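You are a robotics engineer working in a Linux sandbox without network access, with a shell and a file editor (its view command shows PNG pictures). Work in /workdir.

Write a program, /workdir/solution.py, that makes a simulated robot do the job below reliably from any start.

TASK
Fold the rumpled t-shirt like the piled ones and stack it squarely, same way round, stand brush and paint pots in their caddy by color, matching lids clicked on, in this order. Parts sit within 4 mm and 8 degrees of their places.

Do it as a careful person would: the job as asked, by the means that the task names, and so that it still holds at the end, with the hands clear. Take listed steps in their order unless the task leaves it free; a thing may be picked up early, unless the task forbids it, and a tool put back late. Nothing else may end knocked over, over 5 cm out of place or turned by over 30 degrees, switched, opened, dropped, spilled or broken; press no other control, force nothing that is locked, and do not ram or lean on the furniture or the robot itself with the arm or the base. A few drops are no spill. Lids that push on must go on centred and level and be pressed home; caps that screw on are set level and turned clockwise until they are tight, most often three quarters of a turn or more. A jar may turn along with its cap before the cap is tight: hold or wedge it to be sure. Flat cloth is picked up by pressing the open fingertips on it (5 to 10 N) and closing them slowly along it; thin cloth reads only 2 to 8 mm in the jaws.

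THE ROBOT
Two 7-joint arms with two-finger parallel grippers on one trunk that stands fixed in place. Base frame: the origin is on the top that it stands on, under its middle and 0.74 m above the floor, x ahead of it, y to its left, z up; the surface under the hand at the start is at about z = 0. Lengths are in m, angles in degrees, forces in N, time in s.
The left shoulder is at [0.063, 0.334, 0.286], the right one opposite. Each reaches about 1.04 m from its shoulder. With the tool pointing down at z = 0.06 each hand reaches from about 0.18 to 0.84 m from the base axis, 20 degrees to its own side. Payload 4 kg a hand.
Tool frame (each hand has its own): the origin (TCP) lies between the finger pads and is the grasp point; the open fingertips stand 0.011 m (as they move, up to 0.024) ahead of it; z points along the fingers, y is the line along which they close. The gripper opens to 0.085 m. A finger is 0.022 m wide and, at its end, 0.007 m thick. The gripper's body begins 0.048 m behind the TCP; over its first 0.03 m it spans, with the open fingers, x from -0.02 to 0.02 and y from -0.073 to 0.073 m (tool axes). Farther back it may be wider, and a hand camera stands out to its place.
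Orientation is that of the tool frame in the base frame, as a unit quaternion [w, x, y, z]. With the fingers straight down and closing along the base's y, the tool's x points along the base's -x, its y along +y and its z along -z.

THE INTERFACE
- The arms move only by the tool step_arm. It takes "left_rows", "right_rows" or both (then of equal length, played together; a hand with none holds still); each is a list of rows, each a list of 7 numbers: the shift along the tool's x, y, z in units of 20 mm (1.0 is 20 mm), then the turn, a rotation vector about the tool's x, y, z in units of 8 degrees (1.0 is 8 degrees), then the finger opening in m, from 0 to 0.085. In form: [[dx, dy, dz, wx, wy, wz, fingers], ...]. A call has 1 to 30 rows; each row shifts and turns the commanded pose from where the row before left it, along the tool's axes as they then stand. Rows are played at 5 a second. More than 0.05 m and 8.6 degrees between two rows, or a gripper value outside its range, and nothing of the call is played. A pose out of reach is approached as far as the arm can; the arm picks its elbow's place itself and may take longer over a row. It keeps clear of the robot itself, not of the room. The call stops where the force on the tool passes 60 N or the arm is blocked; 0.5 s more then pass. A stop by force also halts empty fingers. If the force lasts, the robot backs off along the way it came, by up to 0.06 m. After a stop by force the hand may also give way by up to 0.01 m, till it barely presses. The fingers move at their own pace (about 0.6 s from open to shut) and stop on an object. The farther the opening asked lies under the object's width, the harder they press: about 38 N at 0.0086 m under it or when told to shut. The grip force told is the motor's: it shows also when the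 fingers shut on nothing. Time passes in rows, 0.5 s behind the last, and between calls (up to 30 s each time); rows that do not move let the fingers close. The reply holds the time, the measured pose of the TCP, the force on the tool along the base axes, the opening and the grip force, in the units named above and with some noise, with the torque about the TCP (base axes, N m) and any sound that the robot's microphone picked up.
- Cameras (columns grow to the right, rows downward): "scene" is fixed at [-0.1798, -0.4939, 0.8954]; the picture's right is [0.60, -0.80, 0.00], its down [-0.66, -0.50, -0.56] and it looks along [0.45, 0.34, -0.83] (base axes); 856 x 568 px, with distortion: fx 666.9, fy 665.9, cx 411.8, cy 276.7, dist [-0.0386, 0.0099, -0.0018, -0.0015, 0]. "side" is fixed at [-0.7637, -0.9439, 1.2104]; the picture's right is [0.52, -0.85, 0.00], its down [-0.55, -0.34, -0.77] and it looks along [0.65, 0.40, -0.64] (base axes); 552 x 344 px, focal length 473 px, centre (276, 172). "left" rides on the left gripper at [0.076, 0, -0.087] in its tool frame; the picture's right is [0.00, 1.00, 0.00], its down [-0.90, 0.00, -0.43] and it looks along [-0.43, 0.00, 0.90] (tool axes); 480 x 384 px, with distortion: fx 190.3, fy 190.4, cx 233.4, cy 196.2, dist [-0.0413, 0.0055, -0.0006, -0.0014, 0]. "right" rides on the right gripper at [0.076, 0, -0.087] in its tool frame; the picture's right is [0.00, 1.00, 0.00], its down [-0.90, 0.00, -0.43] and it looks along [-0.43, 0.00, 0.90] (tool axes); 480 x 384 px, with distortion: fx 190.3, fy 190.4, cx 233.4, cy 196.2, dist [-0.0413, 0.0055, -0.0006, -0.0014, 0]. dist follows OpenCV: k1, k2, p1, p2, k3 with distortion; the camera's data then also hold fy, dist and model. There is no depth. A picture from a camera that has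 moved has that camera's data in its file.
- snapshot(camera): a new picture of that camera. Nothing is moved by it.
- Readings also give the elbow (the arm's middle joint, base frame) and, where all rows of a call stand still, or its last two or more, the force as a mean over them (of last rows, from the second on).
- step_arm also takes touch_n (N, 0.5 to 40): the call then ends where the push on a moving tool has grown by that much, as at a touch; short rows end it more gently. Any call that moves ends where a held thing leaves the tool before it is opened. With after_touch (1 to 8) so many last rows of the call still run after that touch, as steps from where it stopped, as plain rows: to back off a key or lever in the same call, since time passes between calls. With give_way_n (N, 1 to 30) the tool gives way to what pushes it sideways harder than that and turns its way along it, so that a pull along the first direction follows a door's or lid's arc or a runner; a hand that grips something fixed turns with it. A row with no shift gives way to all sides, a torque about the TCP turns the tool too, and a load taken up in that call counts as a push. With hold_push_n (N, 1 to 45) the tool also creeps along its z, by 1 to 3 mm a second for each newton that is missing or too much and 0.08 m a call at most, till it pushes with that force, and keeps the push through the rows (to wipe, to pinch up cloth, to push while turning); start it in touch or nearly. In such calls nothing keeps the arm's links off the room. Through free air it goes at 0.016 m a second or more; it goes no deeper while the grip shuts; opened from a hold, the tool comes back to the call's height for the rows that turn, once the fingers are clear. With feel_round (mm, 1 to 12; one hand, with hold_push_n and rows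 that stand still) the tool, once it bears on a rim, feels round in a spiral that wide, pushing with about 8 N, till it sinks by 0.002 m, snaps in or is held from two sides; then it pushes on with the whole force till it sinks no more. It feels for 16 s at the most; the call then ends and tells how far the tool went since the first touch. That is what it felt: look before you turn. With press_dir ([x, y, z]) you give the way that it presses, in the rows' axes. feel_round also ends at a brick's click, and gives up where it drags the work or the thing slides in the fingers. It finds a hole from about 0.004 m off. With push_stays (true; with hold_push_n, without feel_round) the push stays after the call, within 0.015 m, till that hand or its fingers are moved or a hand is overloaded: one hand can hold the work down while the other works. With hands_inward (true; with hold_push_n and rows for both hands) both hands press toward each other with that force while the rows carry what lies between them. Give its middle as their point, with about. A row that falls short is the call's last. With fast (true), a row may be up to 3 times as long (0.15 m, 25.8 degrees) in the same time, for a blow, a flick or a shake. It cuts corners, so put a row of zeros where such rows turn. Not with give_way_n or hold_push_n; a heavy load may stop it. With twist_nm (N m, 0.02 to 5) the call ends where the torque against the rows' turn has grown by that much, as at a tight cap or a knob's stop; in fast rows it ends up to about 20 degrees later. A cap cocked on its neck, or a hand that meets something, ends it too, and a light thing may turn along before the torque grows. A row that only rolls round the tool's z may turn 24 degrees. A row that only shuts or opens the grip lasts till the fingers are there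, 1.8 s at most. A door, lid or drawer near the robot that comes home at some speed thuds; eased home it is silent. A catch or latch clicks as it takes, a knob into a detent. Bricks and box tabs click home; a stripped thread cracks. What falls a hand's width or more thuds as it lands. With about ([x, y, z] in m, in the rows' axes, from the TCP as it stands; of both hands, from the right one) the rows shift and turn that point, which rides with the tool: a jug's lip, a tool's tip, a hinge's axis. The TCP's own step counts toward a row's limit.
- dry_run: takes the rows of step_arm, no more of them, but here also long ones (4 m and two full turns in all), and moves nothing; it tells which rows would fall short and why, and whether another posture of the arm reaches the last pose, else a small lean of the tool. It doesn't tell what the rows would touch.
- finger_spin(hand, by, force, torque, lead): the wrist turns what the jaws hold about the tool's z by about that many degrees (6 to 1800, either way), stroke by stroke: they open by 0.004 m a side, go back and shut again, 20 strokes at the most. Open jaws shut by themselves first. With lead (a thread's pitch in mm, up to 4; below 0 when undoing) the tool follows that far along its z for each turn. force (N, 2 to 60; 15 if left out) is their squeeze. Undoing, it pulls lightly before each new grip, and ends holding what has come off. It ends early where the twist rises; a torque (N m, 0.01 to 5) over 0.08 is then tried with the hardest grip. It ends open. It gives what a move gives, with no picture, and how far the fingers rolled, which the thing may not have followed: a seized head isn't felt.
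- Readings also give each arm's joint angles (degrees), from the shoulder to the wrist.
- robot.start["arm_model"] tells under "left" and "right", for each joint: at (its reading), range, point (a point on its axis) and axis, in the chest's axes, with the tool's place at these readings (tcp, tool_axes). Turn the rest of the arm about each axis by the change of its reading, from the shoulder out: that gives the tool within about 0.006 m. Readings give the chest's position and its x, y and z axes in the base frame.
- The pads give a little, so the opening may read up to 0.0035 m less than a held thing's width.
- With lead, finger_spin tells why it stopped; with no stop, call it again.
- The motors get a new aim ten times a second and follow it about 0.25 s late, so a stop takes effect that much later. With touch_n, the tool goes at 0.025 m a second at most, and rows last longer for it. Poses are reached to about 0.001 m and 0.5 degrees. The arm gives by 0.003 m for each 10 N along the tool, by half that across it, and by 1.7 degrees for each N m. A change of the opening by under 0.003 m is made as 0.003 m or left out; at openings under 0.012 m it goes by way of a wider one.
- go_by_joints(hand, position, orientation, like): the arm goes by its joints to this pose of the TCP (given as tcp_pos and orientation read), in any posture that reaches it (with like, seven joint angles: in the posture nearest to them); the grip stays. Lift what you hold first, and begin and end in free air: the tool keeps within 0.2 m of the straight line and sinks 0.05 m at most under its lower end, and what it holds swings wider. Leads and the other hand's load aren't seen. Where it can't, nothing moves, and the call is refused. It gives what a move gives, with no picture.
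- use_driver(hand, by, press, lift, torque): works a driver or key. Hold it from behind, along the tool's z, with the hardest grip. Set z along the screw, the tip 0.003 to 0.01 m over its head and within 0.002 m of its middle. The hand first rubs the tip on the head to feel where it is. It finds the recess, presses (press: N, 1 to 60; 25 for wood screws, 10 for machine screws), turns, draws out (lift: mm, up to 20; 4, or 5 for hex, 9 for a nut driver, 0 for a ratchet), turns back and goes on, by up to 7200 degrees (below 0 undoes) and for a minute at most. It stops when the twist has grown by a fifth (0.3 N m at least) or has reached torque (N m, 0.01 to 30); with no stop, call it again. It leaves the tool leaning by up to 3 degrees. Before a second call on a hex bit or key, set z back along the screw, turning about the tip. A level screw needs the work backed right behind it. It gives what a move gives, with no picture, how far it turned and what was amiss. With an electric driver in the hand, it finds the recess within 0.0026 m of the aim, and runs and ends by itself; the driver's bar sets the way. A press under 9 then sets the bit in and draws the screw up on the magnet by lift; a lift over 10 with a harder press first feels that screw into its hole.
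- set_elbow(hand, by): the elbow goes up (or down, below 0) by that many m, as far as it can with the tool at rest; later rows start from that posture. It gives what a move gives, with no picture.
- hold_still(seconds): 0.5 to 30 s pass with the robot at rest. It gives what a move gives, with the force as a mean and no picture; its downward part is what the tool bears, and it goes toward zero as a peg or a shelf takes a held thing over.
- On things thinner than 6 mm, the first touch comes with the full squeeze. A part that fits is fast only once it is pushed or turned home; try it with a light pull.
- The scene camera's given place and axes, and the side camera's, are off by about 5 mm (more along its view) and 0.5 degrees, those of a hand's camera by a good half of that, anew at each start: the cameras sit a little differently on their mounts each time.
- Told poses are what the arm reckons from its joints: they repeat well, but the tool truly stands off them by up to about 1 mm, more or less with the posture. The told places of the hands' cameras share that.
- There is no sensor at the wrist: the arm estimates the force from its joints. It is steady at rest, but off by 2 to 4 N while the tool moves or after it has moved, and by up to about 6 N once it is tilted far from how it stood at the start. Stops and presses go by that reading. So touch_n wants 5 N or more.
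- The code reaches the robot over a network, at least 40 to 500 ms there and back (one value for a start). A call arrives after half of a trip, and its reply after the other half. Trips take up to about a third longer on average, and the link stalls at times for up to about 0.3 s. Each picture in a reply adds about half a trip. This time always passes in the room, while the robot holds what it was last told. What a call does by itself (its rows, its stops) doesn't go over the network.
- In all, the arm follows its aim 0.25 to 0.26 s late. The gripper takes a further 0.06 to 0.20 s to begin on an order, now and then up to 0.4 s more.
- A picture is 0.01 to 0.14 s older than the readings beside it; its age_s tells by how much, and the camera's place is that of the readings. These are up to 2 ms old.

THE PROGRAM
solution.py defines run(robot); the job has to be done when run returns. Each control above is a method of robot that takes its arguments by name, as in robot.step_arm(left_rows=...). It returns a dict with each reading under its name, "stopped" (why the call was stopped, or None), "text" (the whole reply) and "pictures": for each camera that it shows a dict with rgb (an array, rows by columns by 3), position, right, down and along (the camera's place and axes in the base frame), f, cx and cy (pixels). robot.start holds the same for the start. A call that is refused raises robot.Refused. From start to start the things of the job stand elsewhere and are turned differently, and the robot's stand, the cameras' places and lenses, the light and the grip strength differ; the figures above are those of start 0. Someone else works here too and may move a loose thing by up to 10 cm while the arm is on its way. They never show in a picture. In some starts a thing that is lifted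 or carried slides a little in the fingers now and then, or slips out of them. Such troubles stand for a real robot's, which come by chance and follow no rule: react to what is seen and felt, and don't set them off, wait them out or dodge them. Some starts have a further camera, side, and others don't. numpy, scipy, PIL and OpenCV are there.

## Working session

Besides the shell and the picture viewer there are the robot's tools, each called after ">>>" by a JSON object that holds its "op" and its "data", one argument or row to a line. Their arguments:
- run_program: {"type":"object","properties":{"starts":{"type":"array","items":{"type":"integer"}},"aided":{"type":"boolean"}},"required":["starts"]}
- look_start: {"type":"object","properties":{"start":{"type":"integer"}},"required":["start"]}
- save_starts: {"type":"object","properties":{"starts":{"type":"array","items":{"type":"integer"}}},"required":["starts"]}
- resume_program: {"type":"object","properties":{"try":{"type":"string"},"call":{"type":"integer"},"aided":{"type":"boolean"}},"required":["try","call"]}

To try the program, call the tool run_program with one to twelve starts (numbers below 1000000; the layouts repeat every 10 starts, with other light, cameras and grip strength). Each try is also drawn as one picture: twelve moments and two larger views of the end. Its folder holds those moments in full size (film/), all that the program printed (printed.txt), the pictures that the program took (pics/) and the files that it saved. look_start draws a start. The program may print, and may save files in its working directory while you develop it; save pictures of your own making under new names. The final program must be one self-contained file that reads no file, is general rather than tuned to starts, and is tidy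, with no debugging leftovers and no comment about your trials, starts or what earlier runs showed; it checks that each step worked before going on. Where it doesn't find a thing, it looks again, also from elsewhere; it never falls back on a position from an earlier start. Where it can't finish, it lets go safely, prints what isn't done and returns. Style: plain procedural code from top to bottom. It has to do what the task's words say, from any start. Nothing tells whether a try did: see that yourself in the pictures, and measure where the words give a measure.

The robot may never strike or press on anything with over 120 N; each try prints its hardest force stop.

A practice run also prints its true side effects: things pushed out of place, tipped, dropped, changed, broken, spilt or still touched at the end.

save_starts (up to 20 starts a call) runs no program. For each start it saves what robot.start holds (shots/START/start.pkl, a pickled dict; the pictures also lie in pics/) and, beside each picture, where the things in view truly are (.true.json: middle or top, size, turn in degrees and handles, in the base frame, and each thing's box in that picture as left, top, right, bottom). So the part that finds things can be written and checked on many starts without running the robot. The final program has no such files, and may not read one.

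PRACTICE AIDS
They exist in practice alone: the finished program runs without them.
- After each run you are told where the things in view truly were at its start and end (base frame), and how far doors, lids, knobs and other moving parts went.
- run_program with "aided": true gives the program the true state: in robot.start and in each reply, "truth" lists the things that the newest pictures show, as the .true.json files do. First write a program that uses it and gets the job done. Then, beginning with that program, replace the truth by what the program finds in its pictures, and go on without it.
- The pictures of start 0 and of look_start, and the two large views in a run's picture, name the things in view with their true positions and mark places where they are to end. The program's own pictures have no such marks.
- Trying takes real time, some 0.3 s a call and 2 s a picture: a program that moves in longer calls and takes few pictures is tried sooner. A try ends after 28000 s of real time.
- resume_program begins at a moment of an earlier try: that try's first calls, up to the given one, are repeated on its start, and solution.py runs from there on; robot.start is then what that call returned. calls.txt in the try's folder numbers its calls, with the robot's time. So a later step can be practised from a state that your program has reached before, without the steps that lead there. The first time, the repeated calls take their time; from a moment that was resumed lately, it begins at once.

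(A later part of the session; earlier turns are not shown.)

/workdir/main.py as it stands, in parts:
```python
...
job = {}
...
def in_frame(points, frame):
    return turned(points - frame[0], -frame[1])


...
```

```bash
cd /workdir; cat src/b1_shirt_see.py src/b2_shirt_do.py
```

```text
# ---------------------------------------------------------------- seeing the shirt

CLOTH_PITCH = 0.0025
HEM_WIDTH, SHIRT_LENGTH = 0.29, 0.395
NEAREST_HANDS = 0.16


def wall_in(picture):
    """The table's edge at the wall ahead, as (distance, heading), or None."""
    places = np.stack(np.meshgrid(np.arange(0.34, 0.8, 0.002), np.arange(-0.5, 0.1, 0.01), indexing="ij"), -1)
    edges = []
    for angle in range(15, 76):
        light = np.log(sample(picture, at_height(turned(places, angle), 0)).mean(2) + 12)
        drop = np.nan_to_num(np.minimum(light[:-6] - light[6:], 0.4)).mean(1)
        edges.append((drop.max(), places[drop.argmax() + 3, 0, 0], angle))
    return max(edges)[1:] if max(edges)[0] > 0.09 else None


def pieces_in(picture, around, z):
    """The pieces of shirt cloth near a place.

    Each has the points that it covers at height z, those of its print, those that lie in the
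    shade of a crease, and whether all of it is in view.
    """
    points = grid(around, 0.4, CLOTH_PITCH)
    tints = tint(sample(picture, at_height(points, z)))
    unseen = ndimage.binary_dilation(np.isnan(tints[..., 0]), iterations=3, border_value=1)
    tints = np.nan_to_num(tints - np.nanmedian(tints, (0, 1)))
    purple = (tints[..., 1] > 0.25) & (tints[..., 0] > 0.08)
    orange = (tints[..., 0] > 0.4) & (tints[..., 1] < -0.25)
    creased = ndimage.median_filter(tints[..., 2], 11) - ndimage.uniform_filter(tints[..., 2], 2) > 0.05
    labels, count = ndimage.label(ndimage.binary_closing(ndimage.binary_opening(purple)))
    pieces = []
    for blob in (labels == k + 1 for k in range(count)):
        if blob.sum() * CLOTH_PITCH ** 2 > 0.002:
            hull = cv2.convexHull(cv2.findNonZero(blob.astype(np.uint8)))
            printed = ndimage.binary_dilation(cv2.fillConvexPoly(np.zeros(blob.shape), hull, 1), iterations=2) & orange
            whole = ndimage.binary_fill_holes(blob | ndimage.binary_closing(blob | printed, iterations=2))
            pieces.append({"points": points[whole], "print": points[printed & whole], "whole": not unseen[whole].any(),
                           "creases": points[creased & ndimage.binary_erosion(blob, iterations=3)]})
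    return pieces


def area(points):
    return len(points) * CLOTH_PITCH ** 2


def farthest(points, angle):
    """The point that lies farthest toward a heading."""
    along = points @ toward(angle)
    return points[along > along.max() - CLOTH_PITCH].mean(0)


def inside(points, tip, by):
    """The place that lies a little way into the cloth from a tip of it."""
    inward = points[length(points - tip) < 0.04].mean(0) - tip
    return tip + by * inward / length(inward)


def corners_of(points):
    """The outline's corners, sharpest first, each with its angle."""
    hull = cv2.convexHull(points.astype(np.float32))[:, 0].astype(float)
    angles = [360 * area(points[length(points - tip) < 0.035]) / (np.pi * 0.035 ** 2) for tip in hull]
    corners = []
    for angle, tip in sorted(zip(angles, hull), key=lambda corner: corner[0]):
        if all(length(tip - other) > 0.05 for other, _ in corners):
            corners.append((tip, angle))
    return corners


def farthest_tips(points):
    """The two corners that lie farthest apart."""
    tips = [tip for tip, _ in corners_of(points)]
    return max(itertools.combinations(tips, 2), key=lambda pair: length(pair[0] - pair[1]))


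def end_tips(points, angle):
    """The two outer corners of the end that lies toward a heading; sharp ones are preferred.

    If that end is pointed, they are its point and the corner farthest from it.
    """
    corners = corners_of(points)
    third = (farthest(points, angle) + 2 * farthest(points, angle + 180)) / 3
    at_end = [corner for corner in corners if (corner[0] - third) @ toward(angle) > 0] or corners
    left, point, right = (max(at_end, key=lambda corner: corner[0] @ toward(angle + side) - 0.0012 * max(corner[1], 80))[0]
                          for side in (50, 0, -50))
    if length(left - right) > NEAREST_HANDS:
        return [left, right]
    return [point, max((tip for tip, _ in corners), key=lambda tip: length(tip - point))]


def hem_of(points):
    """The end of the outline that is most like a flat hem: (likeness, heading into the shirt, its two corners)."""
    depth, ends = 0.1, []
    for angle in np.arange(0, 360, 1.5):
        along, across = turned(points, -angle).T
        along = along - np.partition(along, 40)[40]
        strip = across[along < depth]
        middle = np.median(strip)
        shared = area(strip[abs(strip - middle) < HEM_WIDTH / 2])
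        ends.append((shared / (area(strip) + HEM_WIDTH * depth - shared), angle))
    likeness, angle = max(ends)
    along = points @ toward(angle)
    strip = points[along < along.min() + depth]
    return likeness, angle, [farthest(strip, angle + 135), farthest(strip, angle - 135)]


def frame_of(points, angle, corners):
    """The flat shirt's own axes: the middle of its hem, and the heading from there to between its collar's tips."""
    along = points @ toward(angle)
    hem, top = np.mean(corners, 0), points[along > along.max() - 0.025]
    return hem, heading((farthest(top, angle + 12) + farthest(top, angle - 12)) / 2 - hem)


def in_frame(points, frame):
    return turned(points - frame[0], -frame[1])


def from_frame(points, frame):
    return frame[0] + turned(points, frame[1])


def tucked_under(points, frame):
    """How far the flat shirt's hem, a sleeve or its collar is turned under, beyond what does no harm."""
    along, across = in_frame(points, frame).T
    top_width = np.ptp(across[along > along.max() - 0.02])
    return max(0.345 - np.ptp(along), 0.165 - across.max(), 0.165 + across.min(), (top_width - 0.19) / 5)


def squared(points, near):
    """The middle of an oblong of cloth, and the heading of its sides that lies nearest to a given one."""
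    middle, _, angle = cv2.minAreaRect(points.astype(np.float32))
    return np.array(middle), wrap(angle, near, 90)


def size_of(piece, frame):
    return np.ptp(in_frame(piece["points"], frame), axis=0)


def frame_of_pile(pile):
    """The pile's middle and the heading toward its collar. The print is at the other end, on the top shirt's middle line."""
    frame = squared(pile["points"], heading(pile["points"].mean(0) - pile["print"].mean(0)))
    return from_frame([0, in_frame(pile["print"], frame)[:, 1].mean() / 2], frame), frame[1]


# ---------------------------------------------------------------- spreading the shirt

WORK_MIDDLE = 0.33
SLACK_SPAN = 0.41
SIDE = {"left": -1, "right": 1}
HANG_HEIGHT, CLEAR_HEIGHT, LAID_HEIGHT = 0.42, 0.12, 0.032


def spot(aside, back):
    """A place on the table, so far to the right of the free part's middle and back from the wall."""
    distance, ahead = job["wall"]
    return turned((distance - back, -WORK_MIDDLE - aside), ahead)


def aside_of(place):
    return (place - spot(0, 0)) @ toward(job["wall"][1] - 90)


def yaw_near(hand, point, wanted):
    """The yaw nearest to the wanted one that the wrist can take at a point."""
    out = bearing(hand, point)
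    return np.clip(wanted, out + 18, out + 342)


def find_wall():
    for place, yaw in (((0.38, 0.0), 135), ((0.36, 0.08), 90), ((0.42, 0.04), 45)):
        move("left", way(place, z=0.33, yaw=yaw))
        job["wall"] = wall_in(look("left"))
        if job["wall"] is not None:
            return
    raise RuntimeError("the table's far edge is not to be seen")


def park(hand):
    """A pose beside the free part of the table, out of the other arm's way."""
    place = spot(0.25, 0.4) if hand == "right" else spot(-0.35, 0.18)
    return way(place, z=0.3, yaw=bearing(hand, place) + 180, lean=(0, 0))


def cloth_view(around):
    low = {hand: way(z=CLEAR_HEIGHT) for hand in HANDS if pose_of(hand)[2] < CLEAR_HEIGHT - 0.01}
    view = view_pose("left", around, 0.4, job["wall"][1], 0.17)
    gap = view[:2] - SHOULDER["right"][:2]
    view[:2] += toward(heading(gap)) * max(0.21 - length(gap), 0)
    view[6] = OPEN
    if not play(*[low] * bool(low), {"left": view, "right": park("right")}):
        move("right", park("right"))
        move("left", view)
    picture = look("left")
    for hand in HANDS:
        raise_elbow(hand)
    return picture


def see_shirt(first=None):
    """Look for the shirt from above till all of it shows."""
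    ahead = job["wall"][1]
    for around in (spot(-0.02, 0.29) if first is None else first, spot(-0.1, 0.45), spot(0.05, 0.4), spot(-0.2, 0.25)):
        for _ in range(3):
            pieces = [piece for piece in pieces_in(cloth_view(around), around, 0.004)
                      if aside_of(piece["points"].mean(0)) > -0.41]
            if not pieces:
                break
            shirt = max(pieces, key=lambda piece: len(piece["points"]))
            if shirt["whole"]:
                return shirt
            around = (farthest(shirt["points"], ahead) + farthest(shirt["points"], ahead + 180)) / 2
            around -= toward(ahead - 90) * (aside_of(around) + 0.05)
    raise RuntimeError("the shirt is not to be seen")


def holds_cloth(hand):
    return job["opening"][hand] == 0 and opening_of(hand) > 0.001


def at_fingertips(point, yaw, lean, opening):
    """The pose that has the fingertips' lowest edge at a point."""
    axes = tool_axes(way(yaw=yaw, lean=lean))
    place = point + [0, 0, 0.011 * abs(axes[2, 0]) + opening / 2 * abs(axes[2, 1])] - axes[:, 2] * tip_ahead(opening)
    return way(place, yaw=yaw, lean=lean, opening=opening)


def pinch(places, yaws, opening=0.03, leans=None, ground=0.0):
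    """Press the open fingertips on the cloth and close them along it. Tells whether all hands hold it."""
    leans = {hand: reach_lean(hand, at_height(places[hand], ground + 0.025)) + (leans[hand] if leans else 0)
             for hand in places}

    def stage(hands, opening, z, **more):
        return dict({hand: at_fingertips(at_height(places[hand], ground + z), yaws[hand], leans[hand], opening)
                     for hand in hands}, **more)

    empty, approach = list(places), [0.09, 0.015]
    for depth in (0.001, 0.0025):
        if not empty or not play(*[stage(empty, opening, z) for z in approach]):
            break
        play(stage(empty, opening, -depth, stride=0.007), stage(empty, 0, -depth))
        empty, approach = [hand for hand in places if not holds_cloth(hand)], [0.02] * 3
    return not empty


def release(hands, brushing=(), onward=(0, 0)):
    """Open the fingers and lift the hands. An edge that was turned over curls back unless it is brushed onward."""
    now = {hand: pose_of(hand) for hand in hands}
    play(*[{hand: way(opening=0.03) for hand in hands}] * 2, {hand: way(z=now[hand][2] + 0.004) for hand in hands},
         dict({hand: way(now[hand][:2] + onward) for hand in brushing}, stride=0.012),
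         {hand: way(z=max(now[hand][2] + 0.06, CLEAR_HEIGHT)) for hand in hands})


def hang_and_lay(places, outward, stretch=False, brushing=()):
    """Lift the shirt by two places, let it hang free and draw it out over the table.

    Outward is toward the wall, else it goes toward the robot. Tells whether that worked.
    """
    ahead = job["wall"][1]
    places = dict(zip(HANDS, sorted(places, key=lambda place: -place @ toward(ahead + 70))))
    line = places["right"] - places["left"]
    yaws = {hand: yaw_near(hand, places[hand], wrap(heading(line) + 180, ahead + 90)) for hand in HANDS}

    def stage(span, back, z, **more):
        spots = {hand: at_height(spot(SIDE[hand] * span / 2, back), z) for hand in HANDS}
        return dict({hand: way(spots[hand], yaw=ahead + 90, lean=reach_lean(hand, spots[hand])) for hand in HANDS}, **more)

    span = min(length(line) - 0.002, SLACK_SPAN)
    if pinch(places, yaws) and play(stage(span, 0.29, HANG_HEIGHT)):
        for _ in range(2 * stretch):
            if span < SLACK_SPAN:
                taut = not play(stage(SLACK_SPAN, 0.29, HANG_HEIGHT, stride=0.005), touch_n=5.5)
                span = length((pose_of("left") - pose_of("right"))[:2]) - 0.02 if taut else SLACK_SPAN
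        drop = 0.3 if span > 0.36 else 0.375
        first, last = (0.115 + drop, 0.115) if outward else (0.08, 0.08 + drop)
        path = [(first, HANG_HEIGHT), (first, drop + 0.01), (last, LAID_HEIGHT)]
        if all(map(holds_cloth, HANDS)) and play(*[stage(span, back, z) for back, z in path]):
            release(HANDS, brushing, 0.035 * toward(ahead))
            return True
    lay_down()
    return False


def lay_down():
    """Let go of the cloth, but not from a height: what hangs is trailed across the table by one hand."""
    full = [hand for hand in HANDS if holds_cloth(hand) and pose_of(hand)[2] > CLEAR_HEIGHT][:1]
    others = [hand for hand in HANDS if hand not in full and job["opening"][hand] < OPEN]
    if others:
        release(others)
    for hand in full:
        other = HANDS[hand == "left"]
        go_to(other, park(other))
        place = at_height(spot(-0.03 - 0.1 * SIDE[hand], 0.28), HANG_HEIGHT)
        go_to(hand, way(place, yaw=yaw_near(hand, place, pose_of(hand)[3]), lean=reach_lean(hand, place)))
        move(hand, way(spot(0.2 * SIDE[hand] - 0.03, 0.28), z=LAID_HEIGHT, lean=(0, 0)))
        release([hand])


def go_to(hand, goal):
    """Go to a pose at height. To or from the pile the left arm goes by its joints, which keeps its elbow off the wall."""
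    now = pose_of(hand)
    if hand == "left" and min(now[0], goal[0]) < 0.02:
        angles = [bearing(hand, now), bearing(hand, goal)]
        for angle in angles if abs(angles[1] - angles[0]) > 30 else angles[1:]:
            pose = way(SHOULDER[hand][:2] + 0.22 * toward(angle), z=max(now[2], 0.28), yaw=angle + 90, lean=(0, 0))
            go_by_joints(hand, pose, [-angle, -10, 0, 122, 0, 68, 90])
    return move(hand, goal)


def hang_by_one(place, ground=0.0):
    """Lift the shirt by one place and trail it across the free part of the table."""
    yaw = bearing("left", place) + 90
    go_to("left", way(place, z=0.25, yaw=yaw, lean=reach_lean("left", at_height(place, 0.25))))
    hung = pinch({"left": place}, {"left": yaw}, ground=ground) and move("left", way(z=0.35))
    lay_down()
    return hung


def hang_by_tips(points, tips, outward):
    """Hang the shirt up by two tips, or by one where both hands have no room. Tells whether that worked."""
    places = [inside(points, tip, 0.012) for tip in tips]
    rightmost = max(places, key=aside_of)
    if length(places[0] - places[1]) < NEAREST_HANDS or aside_of(rightmost) < -0.23:
        return hang_by_one(rightmost)
    return hang_and_lay(places, outward, stretch=True)


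def spread_shirt():
    """Hang the shirt up and lay it down till it lies flat on its face, its hem toward the wall.

    The end that hangs free falls open, so it is the next to be held. Returns the shirt's own axes, and the shirt.
    """
    ahead = job["wall"][1]
    held, outward, misses, leeway = None, False, 0, 0.0
    for attempt in range(36):
        shirt = see_shirt()
        points = shirt["points"]
        likeness, angle, corners = hem_of(points)
        frame = frame_of(points, angle, corners)
        askew = abs(wrap(frame[1] - ahead - 180))
        has_hem = likeness > 0.9 and area(points) > 0.06
        is_open = held == "hem" and has_hem and askew < 12 and size_of(shirt, frame)[0] > 0.33
        if is_open and area(shirt["print"]) > 0.001:
            held, hung = "side", hang_and_lay(from_frame([[0.015, 0.13], [0.31, 0.13]], frame), True)
        elif is_open and tucked_under(points, frame) < leeway:
            return frame, shirt
        elif misses > 1:
            held, hung = None, hang_by_one(inside(points, farthest(points, ahead + 130 * misses), 0.015))
        elif has_hem and held != "hem":
            places = [inside(points, corner, 0.017) for corner in corners]
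            held, outward, hung = "hem", True, hang_and_lay(places, True, brushing=HANDS if askew > 45 else ())
        elif held and attempt % 9:
            tips = end_tips(points, ahead + 180 * outward)
            held, outward, hung = "end", not outward, hang_by_tips(points, tips, not outward)
        else:
            held, outward, hung = "tips", False, hang_by_tips(points, farthest_tips(points), False)
        held, misses, leeway = held if hung else None, 0 if hung else misses + 1, leeway + 0.004 * is_open
    raise RuntimeError("the shirt does not come to lie flat")


# ---------------------------------------------------------------- folding and stacking the shirt

FOLDED = np.array([0.197, 0.176])
PILE_TOP = 0.04
CREASE_SPAN, CARRY_HEIGHT = 0.12, 0.25
PAST_MAST = (-0.13, 0.105)


def fold_over(starts, ends, yaws, thickness, brushing, leans=None):
    """Pinch the cloth, carry it over in an arc and let go."""
    arc = []
    for angle in np.linspace(0, 180, 13)[1:]:
        arc.append({})
        for hand, start in starts.items():
            level, rise = toward(angle) * [-0.5, 0.36] + [0.5, 0]
            place = at_height(start + (ends[hand] - start) * level,
                              length(ends[hand] - start) * rise + thickness * angle / 180)
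            lean = reach_lean(hand, place + [0, 0, 0.025]) + (leans[hand] if leans else 0)
            arc[-1][hand] = at_fingertips(place, yaws[hand], lean, 0)
    folded = pinch(starts, yaws, leans=leans) and play(*arc)
    release(starts, brushing if folded else (), 0.032 * toward(heading(ends["left"] - starts["left"])))


def fold_side(frame, shirt, side):
    """Fold in all that lies beyond the folded width on one side. Returns the shirt as it then lies."""
    edge = FOLDED[1] / 2
    for _ in range(4):
        points = in_frame(shirt["points"], frame) * [1, side]
        body = points[(abs(points[:, 0] - 0.18) < 0.05) & (points[:, 1] > 0)]
        beyond = points[points[:, 1] > np.clip(area(body) / 0.1, edge, edge + 0.018) + 0.012]
        if area(beyond) < 0.0003:
            break
        tips = [farthest(beyond, 135), farthest(beyond[beyond[:, 0] > beyond[:, 0].mean()], 80)]
        if length(tips[0] - tips[1]) < 0.18:
            tips = [farthest(beyond, 90)]
        tips = [inside(points, tip, 0.014) for tip in tips]
        starts, ends = {}, {}
        for hand, (along, across) in zip(HANDS, tips):
            # The hem is folded a little narrower than the shoulders, so that it hides under them in the end.
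            inward = min(2 * edge + (0.008 if along < 0.15 else 0.016) - across, max(across - 0.074, 0.04))
            starts[hand], ends[hand] = from_frame([[along, across * side], [along, inward * side]], frame)
        yaw = wrap(frame[1], job["wall"][1], 180)
        fold_over(starts, ends, {"left": yaw, "right": yaw + 180}, 0.012, ["left"] if tips[0][0] < 0.15 else [])
        shirt = see_shirt(from_frame([SHIRT_LENGTH / 2, 0], frame))
    return shirt


def is_oblong(shirt, frame, size, tolerance):
    """Whether the shirt fills an oblong of about that length and width in its own axes."""
    extent = size_of(shirt, frame)
    return (abs(extent - size) < tolerance).all() and area(shirt["points"]) > 0.83 * extent.prod()


def fold_half(frame, shirt):
    """Fold the strip's hem up to just short of its collar. Returns the shirt as it then lies."""
    points = in_frame(shirt["points"], frame)
    crease = points[:, 0].max() - FOLDED[0]
    hem = points[points[:, 0] < points[:, 0].min() + 0.06, 1]
    rightward = wrap(frame[1], job["wall"][1], 180) - 90
    starts, ends = {}, {}
    for hand in HANDS:
        across = (hem.min() + hem.max()) / 2 + 0.06 * SIDE[hand] * toward(rightward) @ toward(frame[1] + 90)
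        along = points[np.argsort(abs(points[:, 1] - across))[:800], 0].min() + 0.013
        starts[hand] = from_frame([along, across], frame)
        ends[hand] = from_frame([2 * crease - along - 0.03, across], frame)
    fold_over(starts, ends, dict.fromkeys(HANDS, rightward + 180), 0.026, HANDS,
              {hand: -14 * SIDE[hand] * toward(rightward) for hand in HANDS})
    return see_shirt(from_frame([crease + FOLDED[0] / 2, 0], frame))


def pile_view(around, z):
    view = view_pose("left", around, 0.28, bearing("left", around) + 90, 0.26)
    view[6] = OPEN
    go_to("left", view)
    return pieces_in(look("left"), around, z)


def see_pile():
    """Look for the pile beside the left arm till all of it shows."""
    for around in np.array([[-0.13, 0.15], [-0.2, 0.1], [-0.16, 0.25]]):
        for _ in range(3):
            pieces = [piece for piece in pile_view(around, PILE_TOP - 0.008)
                      if area(piece["points"]) > 0.01 and len(piece["print"])]
            if not pieces:
                break
            pile = min(pieces, key=lambda piece: length(piece["points"].mean(0) - around))
            if pile["whole"] and length(pile["points"].mean(0) - around) < 0.04:
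                return pile
            around = pile["points"].mean(0)
    raise RuntimeError("the pile is not to be seen")


def on_crease(middle, angle, z, left_room=0.21):
    """Both hands' poses with the fingertips on the folded shirt's crease, its face toward a heading.

    The wrists lean apart, away from the left shoulder, and the right one stays in front of the mast.
    """
    shoulder, stage, apart = SHOULDER["left"][:2], {}, 0.08
    for hand in HANDS[::-1]:
        outward = toward(angle - 90) * SIDE[hand]
        tip = middle + outward * CREASE_SPAN / 2
        wrist = tip + outward * apart
        room = np.interp(length(tip - shoulder), [0.075, 0.11], [0.29, left_room if hand == "left" else 0.21])
        while length(wrist - shoulder) < room:
            wrist = wrist - toward(angle) * 0.005
        if hand == "right" and wrist[0] < 0.08:
            wrist = np.maximum(wrist, PAST_MAST)
        apart = max(apart, 0.14 - (wrist - tip) @ outward)
        lean = toward(heading(tip - wrist)) * np.degrees(np.arcsin(length(tip - wrist) / (WRIST_TO_TCP + tip_ahead(0))))
        stage[hand] = way(at_fingertips(at_height(tip, z), angle + (270 if hand == "right" else -84), lean, 0)[:6])
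    return stage


def pinch_crease(frame, shirt):
    """Take the folded shirt's crease in both hands and raise it about its collar end, till it hangs free."""
    points = in_frame(shirt["points"], frame)
    edge = points[points[:, 0] < points[:, 0].min() + 0.04, 1]
    across = (edge.min() + edge.max()) / 2
    ends = [points[abs(points[:, 1] - across - side * CREASE_SPAN / 2) < 0.015, 0].min() + 0.014 for side in (-1, 1)]
    middle = from_frame([np.mean(ends), across], frame)
    angle = wrap(frame[1] + 180 - np.degrees((ends[1] - ends[0]) / CREASE_SPAN))
    right = toward(angle - 90)
    arc = [on_crease(middle - toward(angle) * 0.14 * (1 - level), angle, 0.005 + 0.18 * rise)
           for level, rise in toward(np.arange(15, 91, 15))]
    return (pinch({hand: middle + right * SIDE[hand] * CREASE_SPAN / 2 for hand in HANDS},
                  {"left": angle - 84, "right": angle + 270}, 0.04, {hand: -14 * SIDE[hand] * right for hand in HANDS})
            and play(*arc, on_crease(middle - toward(angle) * 0.14, angle, CARRY_HEIGHT), stride=0.025))


def draw_onto_pile(pile_frame, folded_length):
    """Let the hanging shirt down beyond the pile's collar edge and draw it over that edge, face up.

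    Whether that works or not, the hands come back round the mast the way they went.
    """
    def over_pile(path):
        return [on_crease(from_frame([along, aside * np.clip(along / 0.1 + 0.5, 0, 1)], pile_frame), pile_frame[1], z, 0.28)
                for along, z in path]

    # Where the mast makes both hands lean to one side, they steer the shirt's lower end that way.
    leans = sum(pose[4:6] for pose in on_crease(from_frame([0.035, 0], pile_frame), pile_frame[1], 0.1).values())
    aside = 0.001 * max(leans @ toward(pile_frame[1] - 90) - 10, 0)
    base = in_frame(SHOULDER["left"][:2], pile_frame)
    first = np.clip(base[0] - np.sqrt(max(0.107 ** 2 - (abs(base[1]) - CREASE_SPAN / 2) ** 2, 0)), 0.114, 0.135)
    last, low = 0.032 - folded_length / 2, PILE_TOP + 0.012
    gap = [on_crease(np.array([0.13, 0.07]), 45, CARRY_HEIGHT),
           on_crease(np.array([0.02, 0.16]), (45 + pile_frame[1]) / 2, CARRY_HEIGHT)]
    draw = over_pile([(0.085, 0.19), (0.035, 0.165), (-0.005, 0.12)])
    laid = (play(*gap, *over_pile([(first, CARRY_HEIGHT)]), stride=0.025)
            and play(*over_pile([(first, 0.205)]), *draw, *over_pile([(-0.035, 0.075), (last, 0.065), (last, low)]),
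                     stride=0.018))
    if laid:
        brush = over_pile([(last, low + 0.012), (last - 0.032, low + 0.012), (last - 0.025, 0.12)])
        play(*[dict.fromkeys(HANDS, way(opening=0.035))] * 2, *brush[:2], dict(brush[2], stride=0.03), stride=0.012)
    reached = np.argmin([length((stage["right"] - pose_of("right"))[:3]) for stage in gap + draw])
    if not play(*(gap + draw)[reached::-1], stride=0.03) and pose_of("right")[0] < 0.05:
        raise RuntimeError("the right arm does not get back round the mast")
    return laid


def lies_well(pile):
    """Whether the shirt shows smooth on the pile, its print up and its edges near the pile's."""
    pile_frame = frame_of_pile(pile)
    move("right", park("right"))
    stack = max(pile_view(pile_frame[0], PILE_TOP + 0.018), key=lambda piece: len(piece["points"]))
    outline, creases = (in_frame(stack[part], pile_frame) for part in ("points", "creases"))
    return (0.7 < area(stack["print"]) / area(pile["print"]) < 1.6 and (abs(outline) < FOLDED / 2 + 0.021).all()
            and area(creases[creases[:, 0] < 0.03]) < 0.0004)


def fetch_back(pile):
    """Bring the shirt back to the free part of the table from the hand, from the pile or from beside it."""
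    full = [hand for hand in HANDS if holds_cloth(hand)]
    if full:
        play({hand: way(z=CARRY_HEIGHT) for hand in full})
    lay_down()
    if full:
        return
    move("right", park("right"))
    pile_frame = frame_of_pile(pile)
    for around in (pile_frame[0], SHOULDER["left"][:2] + 0.2 * toward(-80), spot(-0.13, 0.3)):
        points = np.concatenate([piece["points"] for piece in pile_view(around, 0.02)] + [np.zeros((0, 2))])
        loose = points[(abs(in_frame(points, pile_frame)) > FOLDED / 2 + 0.035).any(1)]
        if area(loose) > 0.003:
            return hang_by_one(loose[length(loose - loose.mean(0)).argmin()])
    hang_by_one(pile_frame[0], PILE_TOP)


def fold_shirt():
    find_wall()
    for attempt in range(5):
        frame, shirt = spread_shirt()
        for side in (1, -1):
            shirt = fold_side(frame, shirt, side)
        frame = squared(shirt["points"], frame[1])
        for _ in range(3):
            if is_oblong(shirt, frame, [SHIRT_LENGTH - 0.015, FOLDED[1]], [0.035, 0.022]):
                shirt = fold_half(frame, shirt)
        if not is_oblong(shirt, frame, FOLDED, 0.022):
            continue
        pile = see_pile()
        go_to("left", park("left"))
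        shirt = see_shirt(shirt["points"].mean(0))
        if pinch_crease(frame, shirt) and draw_onto_pile(frame_of_pile(pile), size_of(shirt, frame)[0]) and lies_well(pile):
            return
        if attempt < 4:
            fetch_back(pile)
    raise RuntimeError("the shirt does not come to lie neatly on the pile")
```

```bash
cd /workdir; cat zoo.py; echo ------; cat paint.py; echo ------; cat zoolib.py; echo ------; cat t31.py; echo -----; cat full.py; echo ----; cat t13.py
```

```text
import sys; sys.path.insert(0,'/workdir')
from devinit import *
import pickle
NAMES=['orange','black','green']
def name_of(kind,number): return 'stencil brush' if kind=='brush' else NAMES[number]+(' paint pot' if kind=='pot' else ' pot lid')
def drop_carry(kind,number,held,target,f):
    mv=M.move
    def move(hand,up,over,**k):
        M.move=mv; now=pose_of(hand); mid=over.copy(); end=over.copy()
        d=length(over[:2]-now[:2]); g=min(1.0,f+0.05/d)
        for i in (0,1,3,4,5): mid[i]=now[i]+f*(over[i]-now[i]); end[i]=now[i]+g*(over[i]-now[i])
        end[6]=2*RADIUS[kind]+0.012
        mv(hand,up,mid,end,**k); log('DROPPED',kind,number,round(f,2),mid[:2],'goal',over[:2]); mv(hand,way(opening=end[6]))
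        mv(hand,way(z=0.15),way(lean=(0,0)))
        return False
    M.move=move
    M.carry(kind,number,held,target)
def run(robot):
    robot=Spy(robot); n=startno(); rng=np.random.default_rng(n); zoo=[]
    def fold():
        find_wall(); move('left',way((0.25,0.3),z=0.3,yaw=135))
    def trial(kind,number):
        for k in range(3):
            target=M.target_for(kind,number)
            if target is None: return
            try: held=M.take(kind,number)
            except RuntimeError: return
            if held is None: return
            f=rng.uniform(0.35,0.9); drop_carry(kind,number,held,target,f)
            pic=paint_view(job['caddy'][0]+turned([0,-0.05],job['caddy'][1]),WIDE_VIEW)
            t=robot.thing(name_of(kind,number)); log('LANDED',kind,number,round(f,2),t and {a:t[a] for a in('centre','tilt','yaw','foot_top_z')}, t and in_frame(np.array(t['centre'][:2]),job['caddy']))
            if t is None: return
            c=np.array(t['centre'])
            if t['tilt']<3 and t['foot_top_z'][0]<0.008:
                job['last seen'][kind,number]=c+[0,0,HEIGHT[kind]/2]; continue
            if t['tilt']<3 and length(c[:2]-holes_of(job['caddy'])[number][:2])<0.003 and kind!='lid':
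                note_seated(kind,number); return
            yaw=paint_yaw(c); side=toward(yaw+90)
            pics=[pic]+[paint_view(c[:2]+side*a,0.15,yaw,s) for a,s in((0,0.1),(0.08,0.35),(-0.08,0.35))]
            zoo.append(dict(kind=kind,number=number,truth=t,all=robot.truth,pics=pics,job={a:(dict(b) if isinstance(b,dict) else list(b) if isinstance(b,list) else b) for a,b in job.items() if a not in('robot','readings')}))
            pickle.dump(zoo,open('zoo.pkl','wb'))
            return
    def fill():
        calibrate_camera()
        if n%2==0:
            M.stand_in_caddy('brush',3)
            for k in (2,1,0) if n%4 else (0,1,2): trial('pot',k)
        else:
            trial('brush',3) if n%4==1 else None
            for k in range(3):
                if n%4==1: break
            M.job['last seen'].pop(('brush',3),None) if n%4==1 else M.stand_in_caddy('brush',3)
            for k in range(3): M.stand_in_caddy('pot',k)
            for k in range(3): trial('lid',k)
    M.fold_shirt=fold; M.fill_caddy=fill; M.close_pots=lambda:None
    M.run(robot)
------
import sys; sys.path.insert(0,'/workdir')
from devinit import *
trace(M,'is_seated','after_slide','find_thing','take','target_for','calibrate_camera','put_back','press_lid','lying_in','stand_up','grip')
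def dropper(thing,f,tilt=None):
    real=M.carry; done=[]
    def carry(kind,number,held,target):
        if (kind,number)!=thing or done: return real(kind,number,held,target)
        done.append(1); mv=M.move
        def move(hand,up,over,**k):
            M.move=mv; now=pose_of(hand); mid=over.copy()
            for i in (0,1,3,4,5): mid[i]=now[i]+f*(over[i]-now[i])
            if tilt is not None:
                mid[4:6]=toward(mid[3]+tilt[0])*tilt[1]; mid[2]=now[2]+0.02; up=up.copy(); up[2]=mid[2]+0.02
            nxt=mid.copy(); nxt[:2]+=toward(heading(over[:2]-now[:2]))*0.012*(tilt is None); nxt[6]=2*RADIUS[kind]+0.012
            mv(hand,up,mid,nxt,**k); log('DROPPED',thing,f,mid[:2],'goal',over[:2]); mv(hand,way(opening=0.06)); job['opening'][hand]=0.06
            mv(hand,way(z=0.15),way(lean=(0,0)))
            return False
        M.move=move
        return real(kind,number,held,target)
    M.carry=carry
def run(robot):
    robot=Spy(robot)
    def fold():
        find_wall(); move('left',way((0.25,0.3),z=0.3,yaw=135))
    M.fold_shirt=fold
    VARY(startno()); M.run(robot)
trace(M,'turn_over','is_overturned')
def flipper(number,to=None):
    """dev: before the lids are done, turn one over (and lay it at a place in the caddy's axes)"""
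    real=M.close_pots
    def close():
        M.take('lid',number); job['last seen']['lid',number]=M.turn_over()
        if to is not None:
            test=M.is_overturned; M.is_overturned=lambda *a: False
            held=M.take('lid',number); M.is_overturned=test
            M.carry('lid',number,held,at_height(from_frame(to,job['caddy']),0.008)); M.lower(0.03); M.let_go()
        log('FLIPPED',number); real()
    M.close_pots=close
------
import pickle,glob,sys,cv2,numpy as np
sys.path.insert(0,'/workdir')
Z=[]
for f in sorted(glob.glob('/workdir/runs/060_*/zoo.pkl')+glob.glob('/workdir/zoo_extra/*.pkl')):
    for z in pickle.load(open(f,'rb')): z['run']=f.split('/')[-2]; Z.append(z)
------
from zoolib import *
from main import *
import time
np.set_printoptions(precision=2,suppress=True,linewidth=200)
part=int(sys.argv[1])
for i in range(part,len(Z),2):
    z=Z[i]; job.update(z['job']); c=np.array(z['truth']['centre']); kind,number=z['kind'],z['number']
    around=job['caddy'][0]+turned([0,-0.05],job['caddy'][1])
    f=note_loose_things(z['pics'][0],around)
    P=patches_in(z['pics'][0],around,kind,number)
    f2=note_loose_things(z['pics'][1],c)
    P2=patches_in(z['pics'][1],c,kind,number)
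    d=lambda L:[int(1000*length(p[:2]-c[:2])) for p in L]
    m,ax=lie_in(z['pics'][1:],P2[0] if P2 and d(P2)[0]<25 else c,kind,number)
    tt=z['truth']['tilt']; tt=min(tt,180-tt) if kind=='lid' else tt
    print('%2d'%i,kind,number,'wide disc',d([f[kind,number]]) if (kind,number) in f else '-','patch',d(P),'close disc',d([f2[kind,number]]) if (kind,number) in f2 else '-','patch',d(P2),'| err',((m-c)*1000).round(),'tilt %d/%d'%(np.degrees(np.arccos(ax[2])),tt),'share',job['dbg'])
    for p in P2:
        if length(p[:2]-c[:2])>0.03 and length(p[:2]-c[:2])<0.1:
            m,ax=lie_in(z['pics'][1:],p,kind,number); print('      false at',d([p]),'->',d([m]),m[2].round(3),job['dbg'])
-----
import sys; sys.path.insert(0,'/workdir')
from devinit import *
trace(M,'wall_in','frame_of','frame_of_pile','size_of','is_oblong','lies_well','fetch_back','pinch_crease','draw_onto_pile','hang_and_lay','hang_by_one','is_seated','after_slide','find_thing','take','target_for','calibrate_camera','put_back','press_lid')
def run(robot):
    robot=Spy(robot); viz.hook(M,robot); VARY(startno())
    M.run(robot)
----
import sys,glob,json,cv2,numpy as np
from main import *
def load(f):
    d=json.load(open(f[:-4]+'.json')); d={k:np.array(v) if isinstance(v,list) else v for k,v in d.items()}; d['rgb']=cv2.imread(f)[...,::-1].copy(); return d
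if __name__=='__main__':
  for run in sys.argv[1:]:
    for f in sorted(glob.glob(f'runs/{run}/pics/*left.png'))[3:9]:
        p=load(f); ps=pieces_in(p,p['position'][:2],0.004)
        if not ps: continue
        s=max(ps,key=lambda q:len(q['points'])); P=s['points']; l,a,c=hem_of(P); fr=frame_of(P,a,c); al,ac=in_frame(P,fr).T
        print(run,f[-14:],'like %.3f area %.4f len %.3f %.3f reach %.3f %.3f print %.4f dir %.1f'%(l,area(P),al.min(),al.max(),ac.max(),-ac.min(),area(s['print']),fr[1]))
```

```bash
cd /workdir; cat > t33.py <<'EOF'
from zoolib import *
from main import *
np.set_printoptions(precision=3,suppress=True,linewidth=200)
for i,z in enumerate(Z):
    job.update(z['job']); t=z['truth']; c=np.array(t['centre'])
    print('%2d'%i,z['run'][-8:],z['kind'],z['number'],'in caddy',in_frame(c[:2],job['caddy']),'z %.3f'%c[2],'tilt %d'%t['tilt'],'seated',len(job['seated']))
EOF
python3 t33.py; cat devinit.py; cat spy.py
```

```text
 0 0_start0 pot 0 in caddy [-0.059 -0.018] z 0.052 tilt 0 seated 1
 1 0_start0 pot 1 in caddy [ 0.014 -0.03 ] z 0.052 tilt 0 seated 1
 2 0_start0 pot 2 in caddy [-0.018 -0.085] z 0.026 tilt 90 seated 1
 3 0_start1 brush 3 in caddy [0.09  0.069] z 0.012 tilt 98 seated 0
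 4 0_start1 lid 0 in caddy [-0.061 -0.011] z 0.051 tilt 51 seated 3
 5 0_start1 lid 1 in caddy [ 0.012 -0.151] z 0.021 tilt 25 seated 3
 6 _start10 pot 2 in caddy [0.042 0.01 ] z 0.040 tilt 49 seated 1
 7 _start10 pot 1 in caddy [ 0.066 -0.073] z 0.026 tilt 90 seated 1
 8 _start10 pot 0 in caddy [-0.08  0.01] z 0.040 tilt 51 seated 1
 9 _start11 lid 0 in caddy [-0.079 -0.063] z 0.012 tilt 180 seated 4
10 _start11 lid 1 in caddy [-0.027 -0.041] z 0.027 tilt 52 seated 4
11 0_start2 pot 2 in caddy [-0.025 -0.066] z 0.026 tilt 90 seated 1
12 0_start2 pot 1 in caddy [ 0.05  -0.075] z 0.026 tilt 90 seated 1
13 0_start2 pot 0 in caddy [-0.013 -0.15 ] z 0.026 tilt 90 seated 1
14 0_start3 lid 0 in caddy [-0.031 -0.087] z 0.012 tilt 180 seated 4
15 0_start3 lid 1 in caddy [-0.029 -0.017] z 0.050 tilt 48 seated 4
16 0_start3 lid 2 in caddy [ 0.031 -0.085] z 0.012 tilt 180 seated 4
17 0_start4 pot 0 in caddy [-0.081  0.011] z 0.040 tilt 50 seated 1
18 0_start4 pot 1 in caddy [-0.001 -0.015] z 0.052 tilt 0 seated 1
19 0_start4 pot 2 in caddy [-0.025  0.003] z 0.040 tilt 50 seated 1
20 0_start5 brush 3 in caddy [ 0.067 -0.061] z 0.052 tilt 44 seated 0
21 0_start5 lid 0 in caddy [-0.052 -0.048] z 0.024 tilt 141 seated 3
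22 0_start5 lid 1 in caddy [-0.018 -0.114] z 0.012 tilt 180 seated 3
23 0_start5 lid 2 in caddy [ 0.016 -0.042] z 0.027 tilt 51 seated 3
24 0_start6 pot 2 in caddy [ 0.014 -0.015] z 0.052 tilt 0 seated 1
25 0_start6 pot 1 in caddy [ 0.07  -0.077] z 0.026 tilt 90 seated 1
26 0_start6 pot 0 in caddy [-0.052 -0.03 ] z 0.052 tilt 0 seated 1
27 0_start7 lid 0 in caddy [-0.029 -0.065] z 0.012 tilt 180 seated 4
28 0_start7 lid 1 in caddy [-0.027 -0.021] z 0.053 tilt 77 seated 4
29 0_start7 lid 2 in caddy [ 0.026 -0.016] z 0.050 tilt 48 seated 4
30 0_start8 pot 0 in caddy [ 0.008 -0.068] z 0.026 tilt 90 seated 1
31 0_start8 pot 1 in caddy [-0.016  0.009] z 0.040 tilt 56 seated 1
32 0_start8 pot 2 in caddy [ 0.016 -0.038] z 0.051 tilt 20 seated 1
33 0_start9 brush 3 in caddy [ 0.075 -0.021] z 0.066 tilt 0 seated 0
34 0_start9 lid 0 in caddy [-0.056 -0.022] z 0.049 tilt 40 seated 3
35 0_start9 lid 1 in caddy [ 0.012 -0.059] z 0.012 tilt 180 seated 3
36 0_start9 lid 2 in caddy [ 0.05  -0.041] z 0.027 tilt 55 seated 3
import sys; sys.path.insert(0,'/workdir')
import main as M, viz
from main import *
from spy import *
def init(robot,wall=None,opening=None):
    robot=Spy(robot); viz.hook(M,robot)
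    job.update(robot=robot,readings=dict(robot.start),opening=opening or {h:OPEN for h in HANDS},mount={h:np.zeros(6) for h in HANDS},sounds=[],caddy=None,labels=None,seated=[],wall=wall)
    job['last seen']={}
    return robot
def shot(robot,cam,name):
    r=robot.snapshot(camera=cam); cv2.imwrite(name+'.png',r['pictures'][cam]['rgb'][...,::-1])
    t=robot.thing('purple t-shirt')
    if t: log('T',name,{k:t.get(k) for k in('centre','top_z','own_corners','neck','lies_open')})
    return r['pictures'][cam]
def oblique(robot,middle,angle,name):
    """two slanting close views of the pile"""
    ims=[]
    for yaw,z in ((angle-90,0.17),(angle,0.17)):
        p=way(middle+toward(yaw)*(-0.05),z=z,yaw=yaw,lean=(0,0),opening=OPEN); p[4:6]=reach_lean('left',p[:3])
        move('left',p); pic=look('left')
        c=project(pic,at_height(middle,0.05)).astype(int); im=np.pad(pic['rgb'],((150,150),(150,150),(0,0)))
        ims.append(im[c[1]+30:c[1]+270,c[0]+30:c[0]+270])
    cv2.imwrite(name+'.png',np.hstack(ims)[...,::-1])
def segd(a,b,c,d):
    t=np.linspace(0,1,25)[:,None]; P=a+(b-a)*t
    return min(distance_to_line(p,c,d) for p in P)
def segs(h):
    p=pose_of(h); ax=tool_axes(p); w=p[:3]-ax[:,2]*WRIST_TO_TCP; e=np.array(job['readings'][h+'_elbow']); cam=p[:3]+ax@[0.076,0,-0.1]
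    return {'up':(SHOULDER[h],e,0.048),'fore':(e,w,0.046),'hand':(w,p[:3]-ax[:,2]*0.08,0.046),'cam':(cam-ax[:,1]*0.02,cam+ax[:,1]*0.02,0.025),'base':(SHOULDER[h]*[1,1,0],SHOULDER[h],0.048)}
def clearance(tag=''):
    S={h:segs(h) for h in HANDS}; m=(np.array([0,0,0.1]),np.array([-0.2,0,0.9]))
    mast=min((segd(a,b,*m)-r-0.014,h[0]+k) for h in HANDS for k,(a,b,r) in S[h].items())
    arms=min((segd(a,b,c,d)-r-s,k+'-'+l) for k,(a,b,r) in S['left'].items() for l,(c,d,s) in S['right'].items())
    e=job['readings']['left_elbow']
    log('CLEAR',tag,'mast %.3f %s'%mast,'arms %.3f %s'%arms,'elbow v %.3f'%((e[0]+e[1])*.7071),'qL',np.round(job['readings']['left_joint angles']),'qR',np.round(job['readings']['right_joint angles']))
"""dev only: log the robot's calls"""
import numpy as np, time, builtins, os
np.set_printoptions(precision=4, suppress=True, linewidth=220)
def log(*a):
    with open('log.txt','a') as f: builtins.print(*a,file=f)
def startno(): return int(os.getcwd().split('start')[-1].split('_')[0])
class Capped(Exception): pass
class Spy:
    cap=1e9
    def __init__(s,r): s.r=r; s.start=r.start; s.Refused=r.Refused; s.n=0; s.truth=r.start.get('truth'); s.t0=time.time()
    def __getattr__(s,name):
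        f=getattr(s.r,name)
        def g(**k):
            try: r=f(**k)
            except s.Refused as e: log('REFUSED',name,e); raise
            s.n+=1
            if r.get('time_s',0)-s.start['time_s']>s.cap: raise Capped
            if r.get('truth'): s.truth=r['truth']
            if name=='snapshot': log(f'#{s.n} snap',k['camera']); return r
            if name=='dry_run': log(f'#{s.n} dry',r['text'][:150]); return r
            o={a:b for a,b in k.items() if 'rows' not in a and a not in('position','orientation','like','press_dir')}
            hs=[h for h in('left','right') if h+'_rows' in k or k.get('hand')==h] or ['left','right']
            extra=[l.replace('hand out of reach, approached as far as the arm can','SHORT')[:200] for l in r['text'].split('\n') if not l.startswith(('left_','right_','chest','time_s','stop')) and 'allow a turn' not in l]
            log(f"#{s.n} t={r['time_s']} rt={time.time()-s.t0:.0f}",o or '',*[f"{h[0]}{r[h+'_tcp_pos']} F{r[h+'_wrist_force']} o={r[h+'_opening']}/{r[h+'_gripper_force']} q3={r[h+'_joint angles'][2]:.0f} ev={(r[h+'_elbow'][0]+r[h+'_elbow'][1])*.707:.2f}" for h in hs],'STOP '+r['stopped'].replace('the force on the tool changed by as much as was asked','touch').split(';')[0][:100] if r['stopped'] else '',extra or '')
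            return r
        return g
    def thing(s,name):
        for t in s.truth or []:
            if t['name']==name: return t
def trace(M,*names):
    import functools
    for n in names:
        def mk(f,n):
            def g(*a,**k):
                r=f(*a,**k)
                sh=lambda x: '<pic>' if isinstance(x,dict) else f'<{x.shape}>' if isinstance(x,np.ndarray) and x.size>12 else '('+', '.join(map(sh,x))+')' if isinstance(x,(tuple,list)) else f'{x:.4f}' if isinstance(x,float) else str(x).replace('\n','')
                log(n.upper(),*map(sh,a),'->',sh(r)); return r
            return g
        setattr(M,n,mk(getattr(M,n),n))
```

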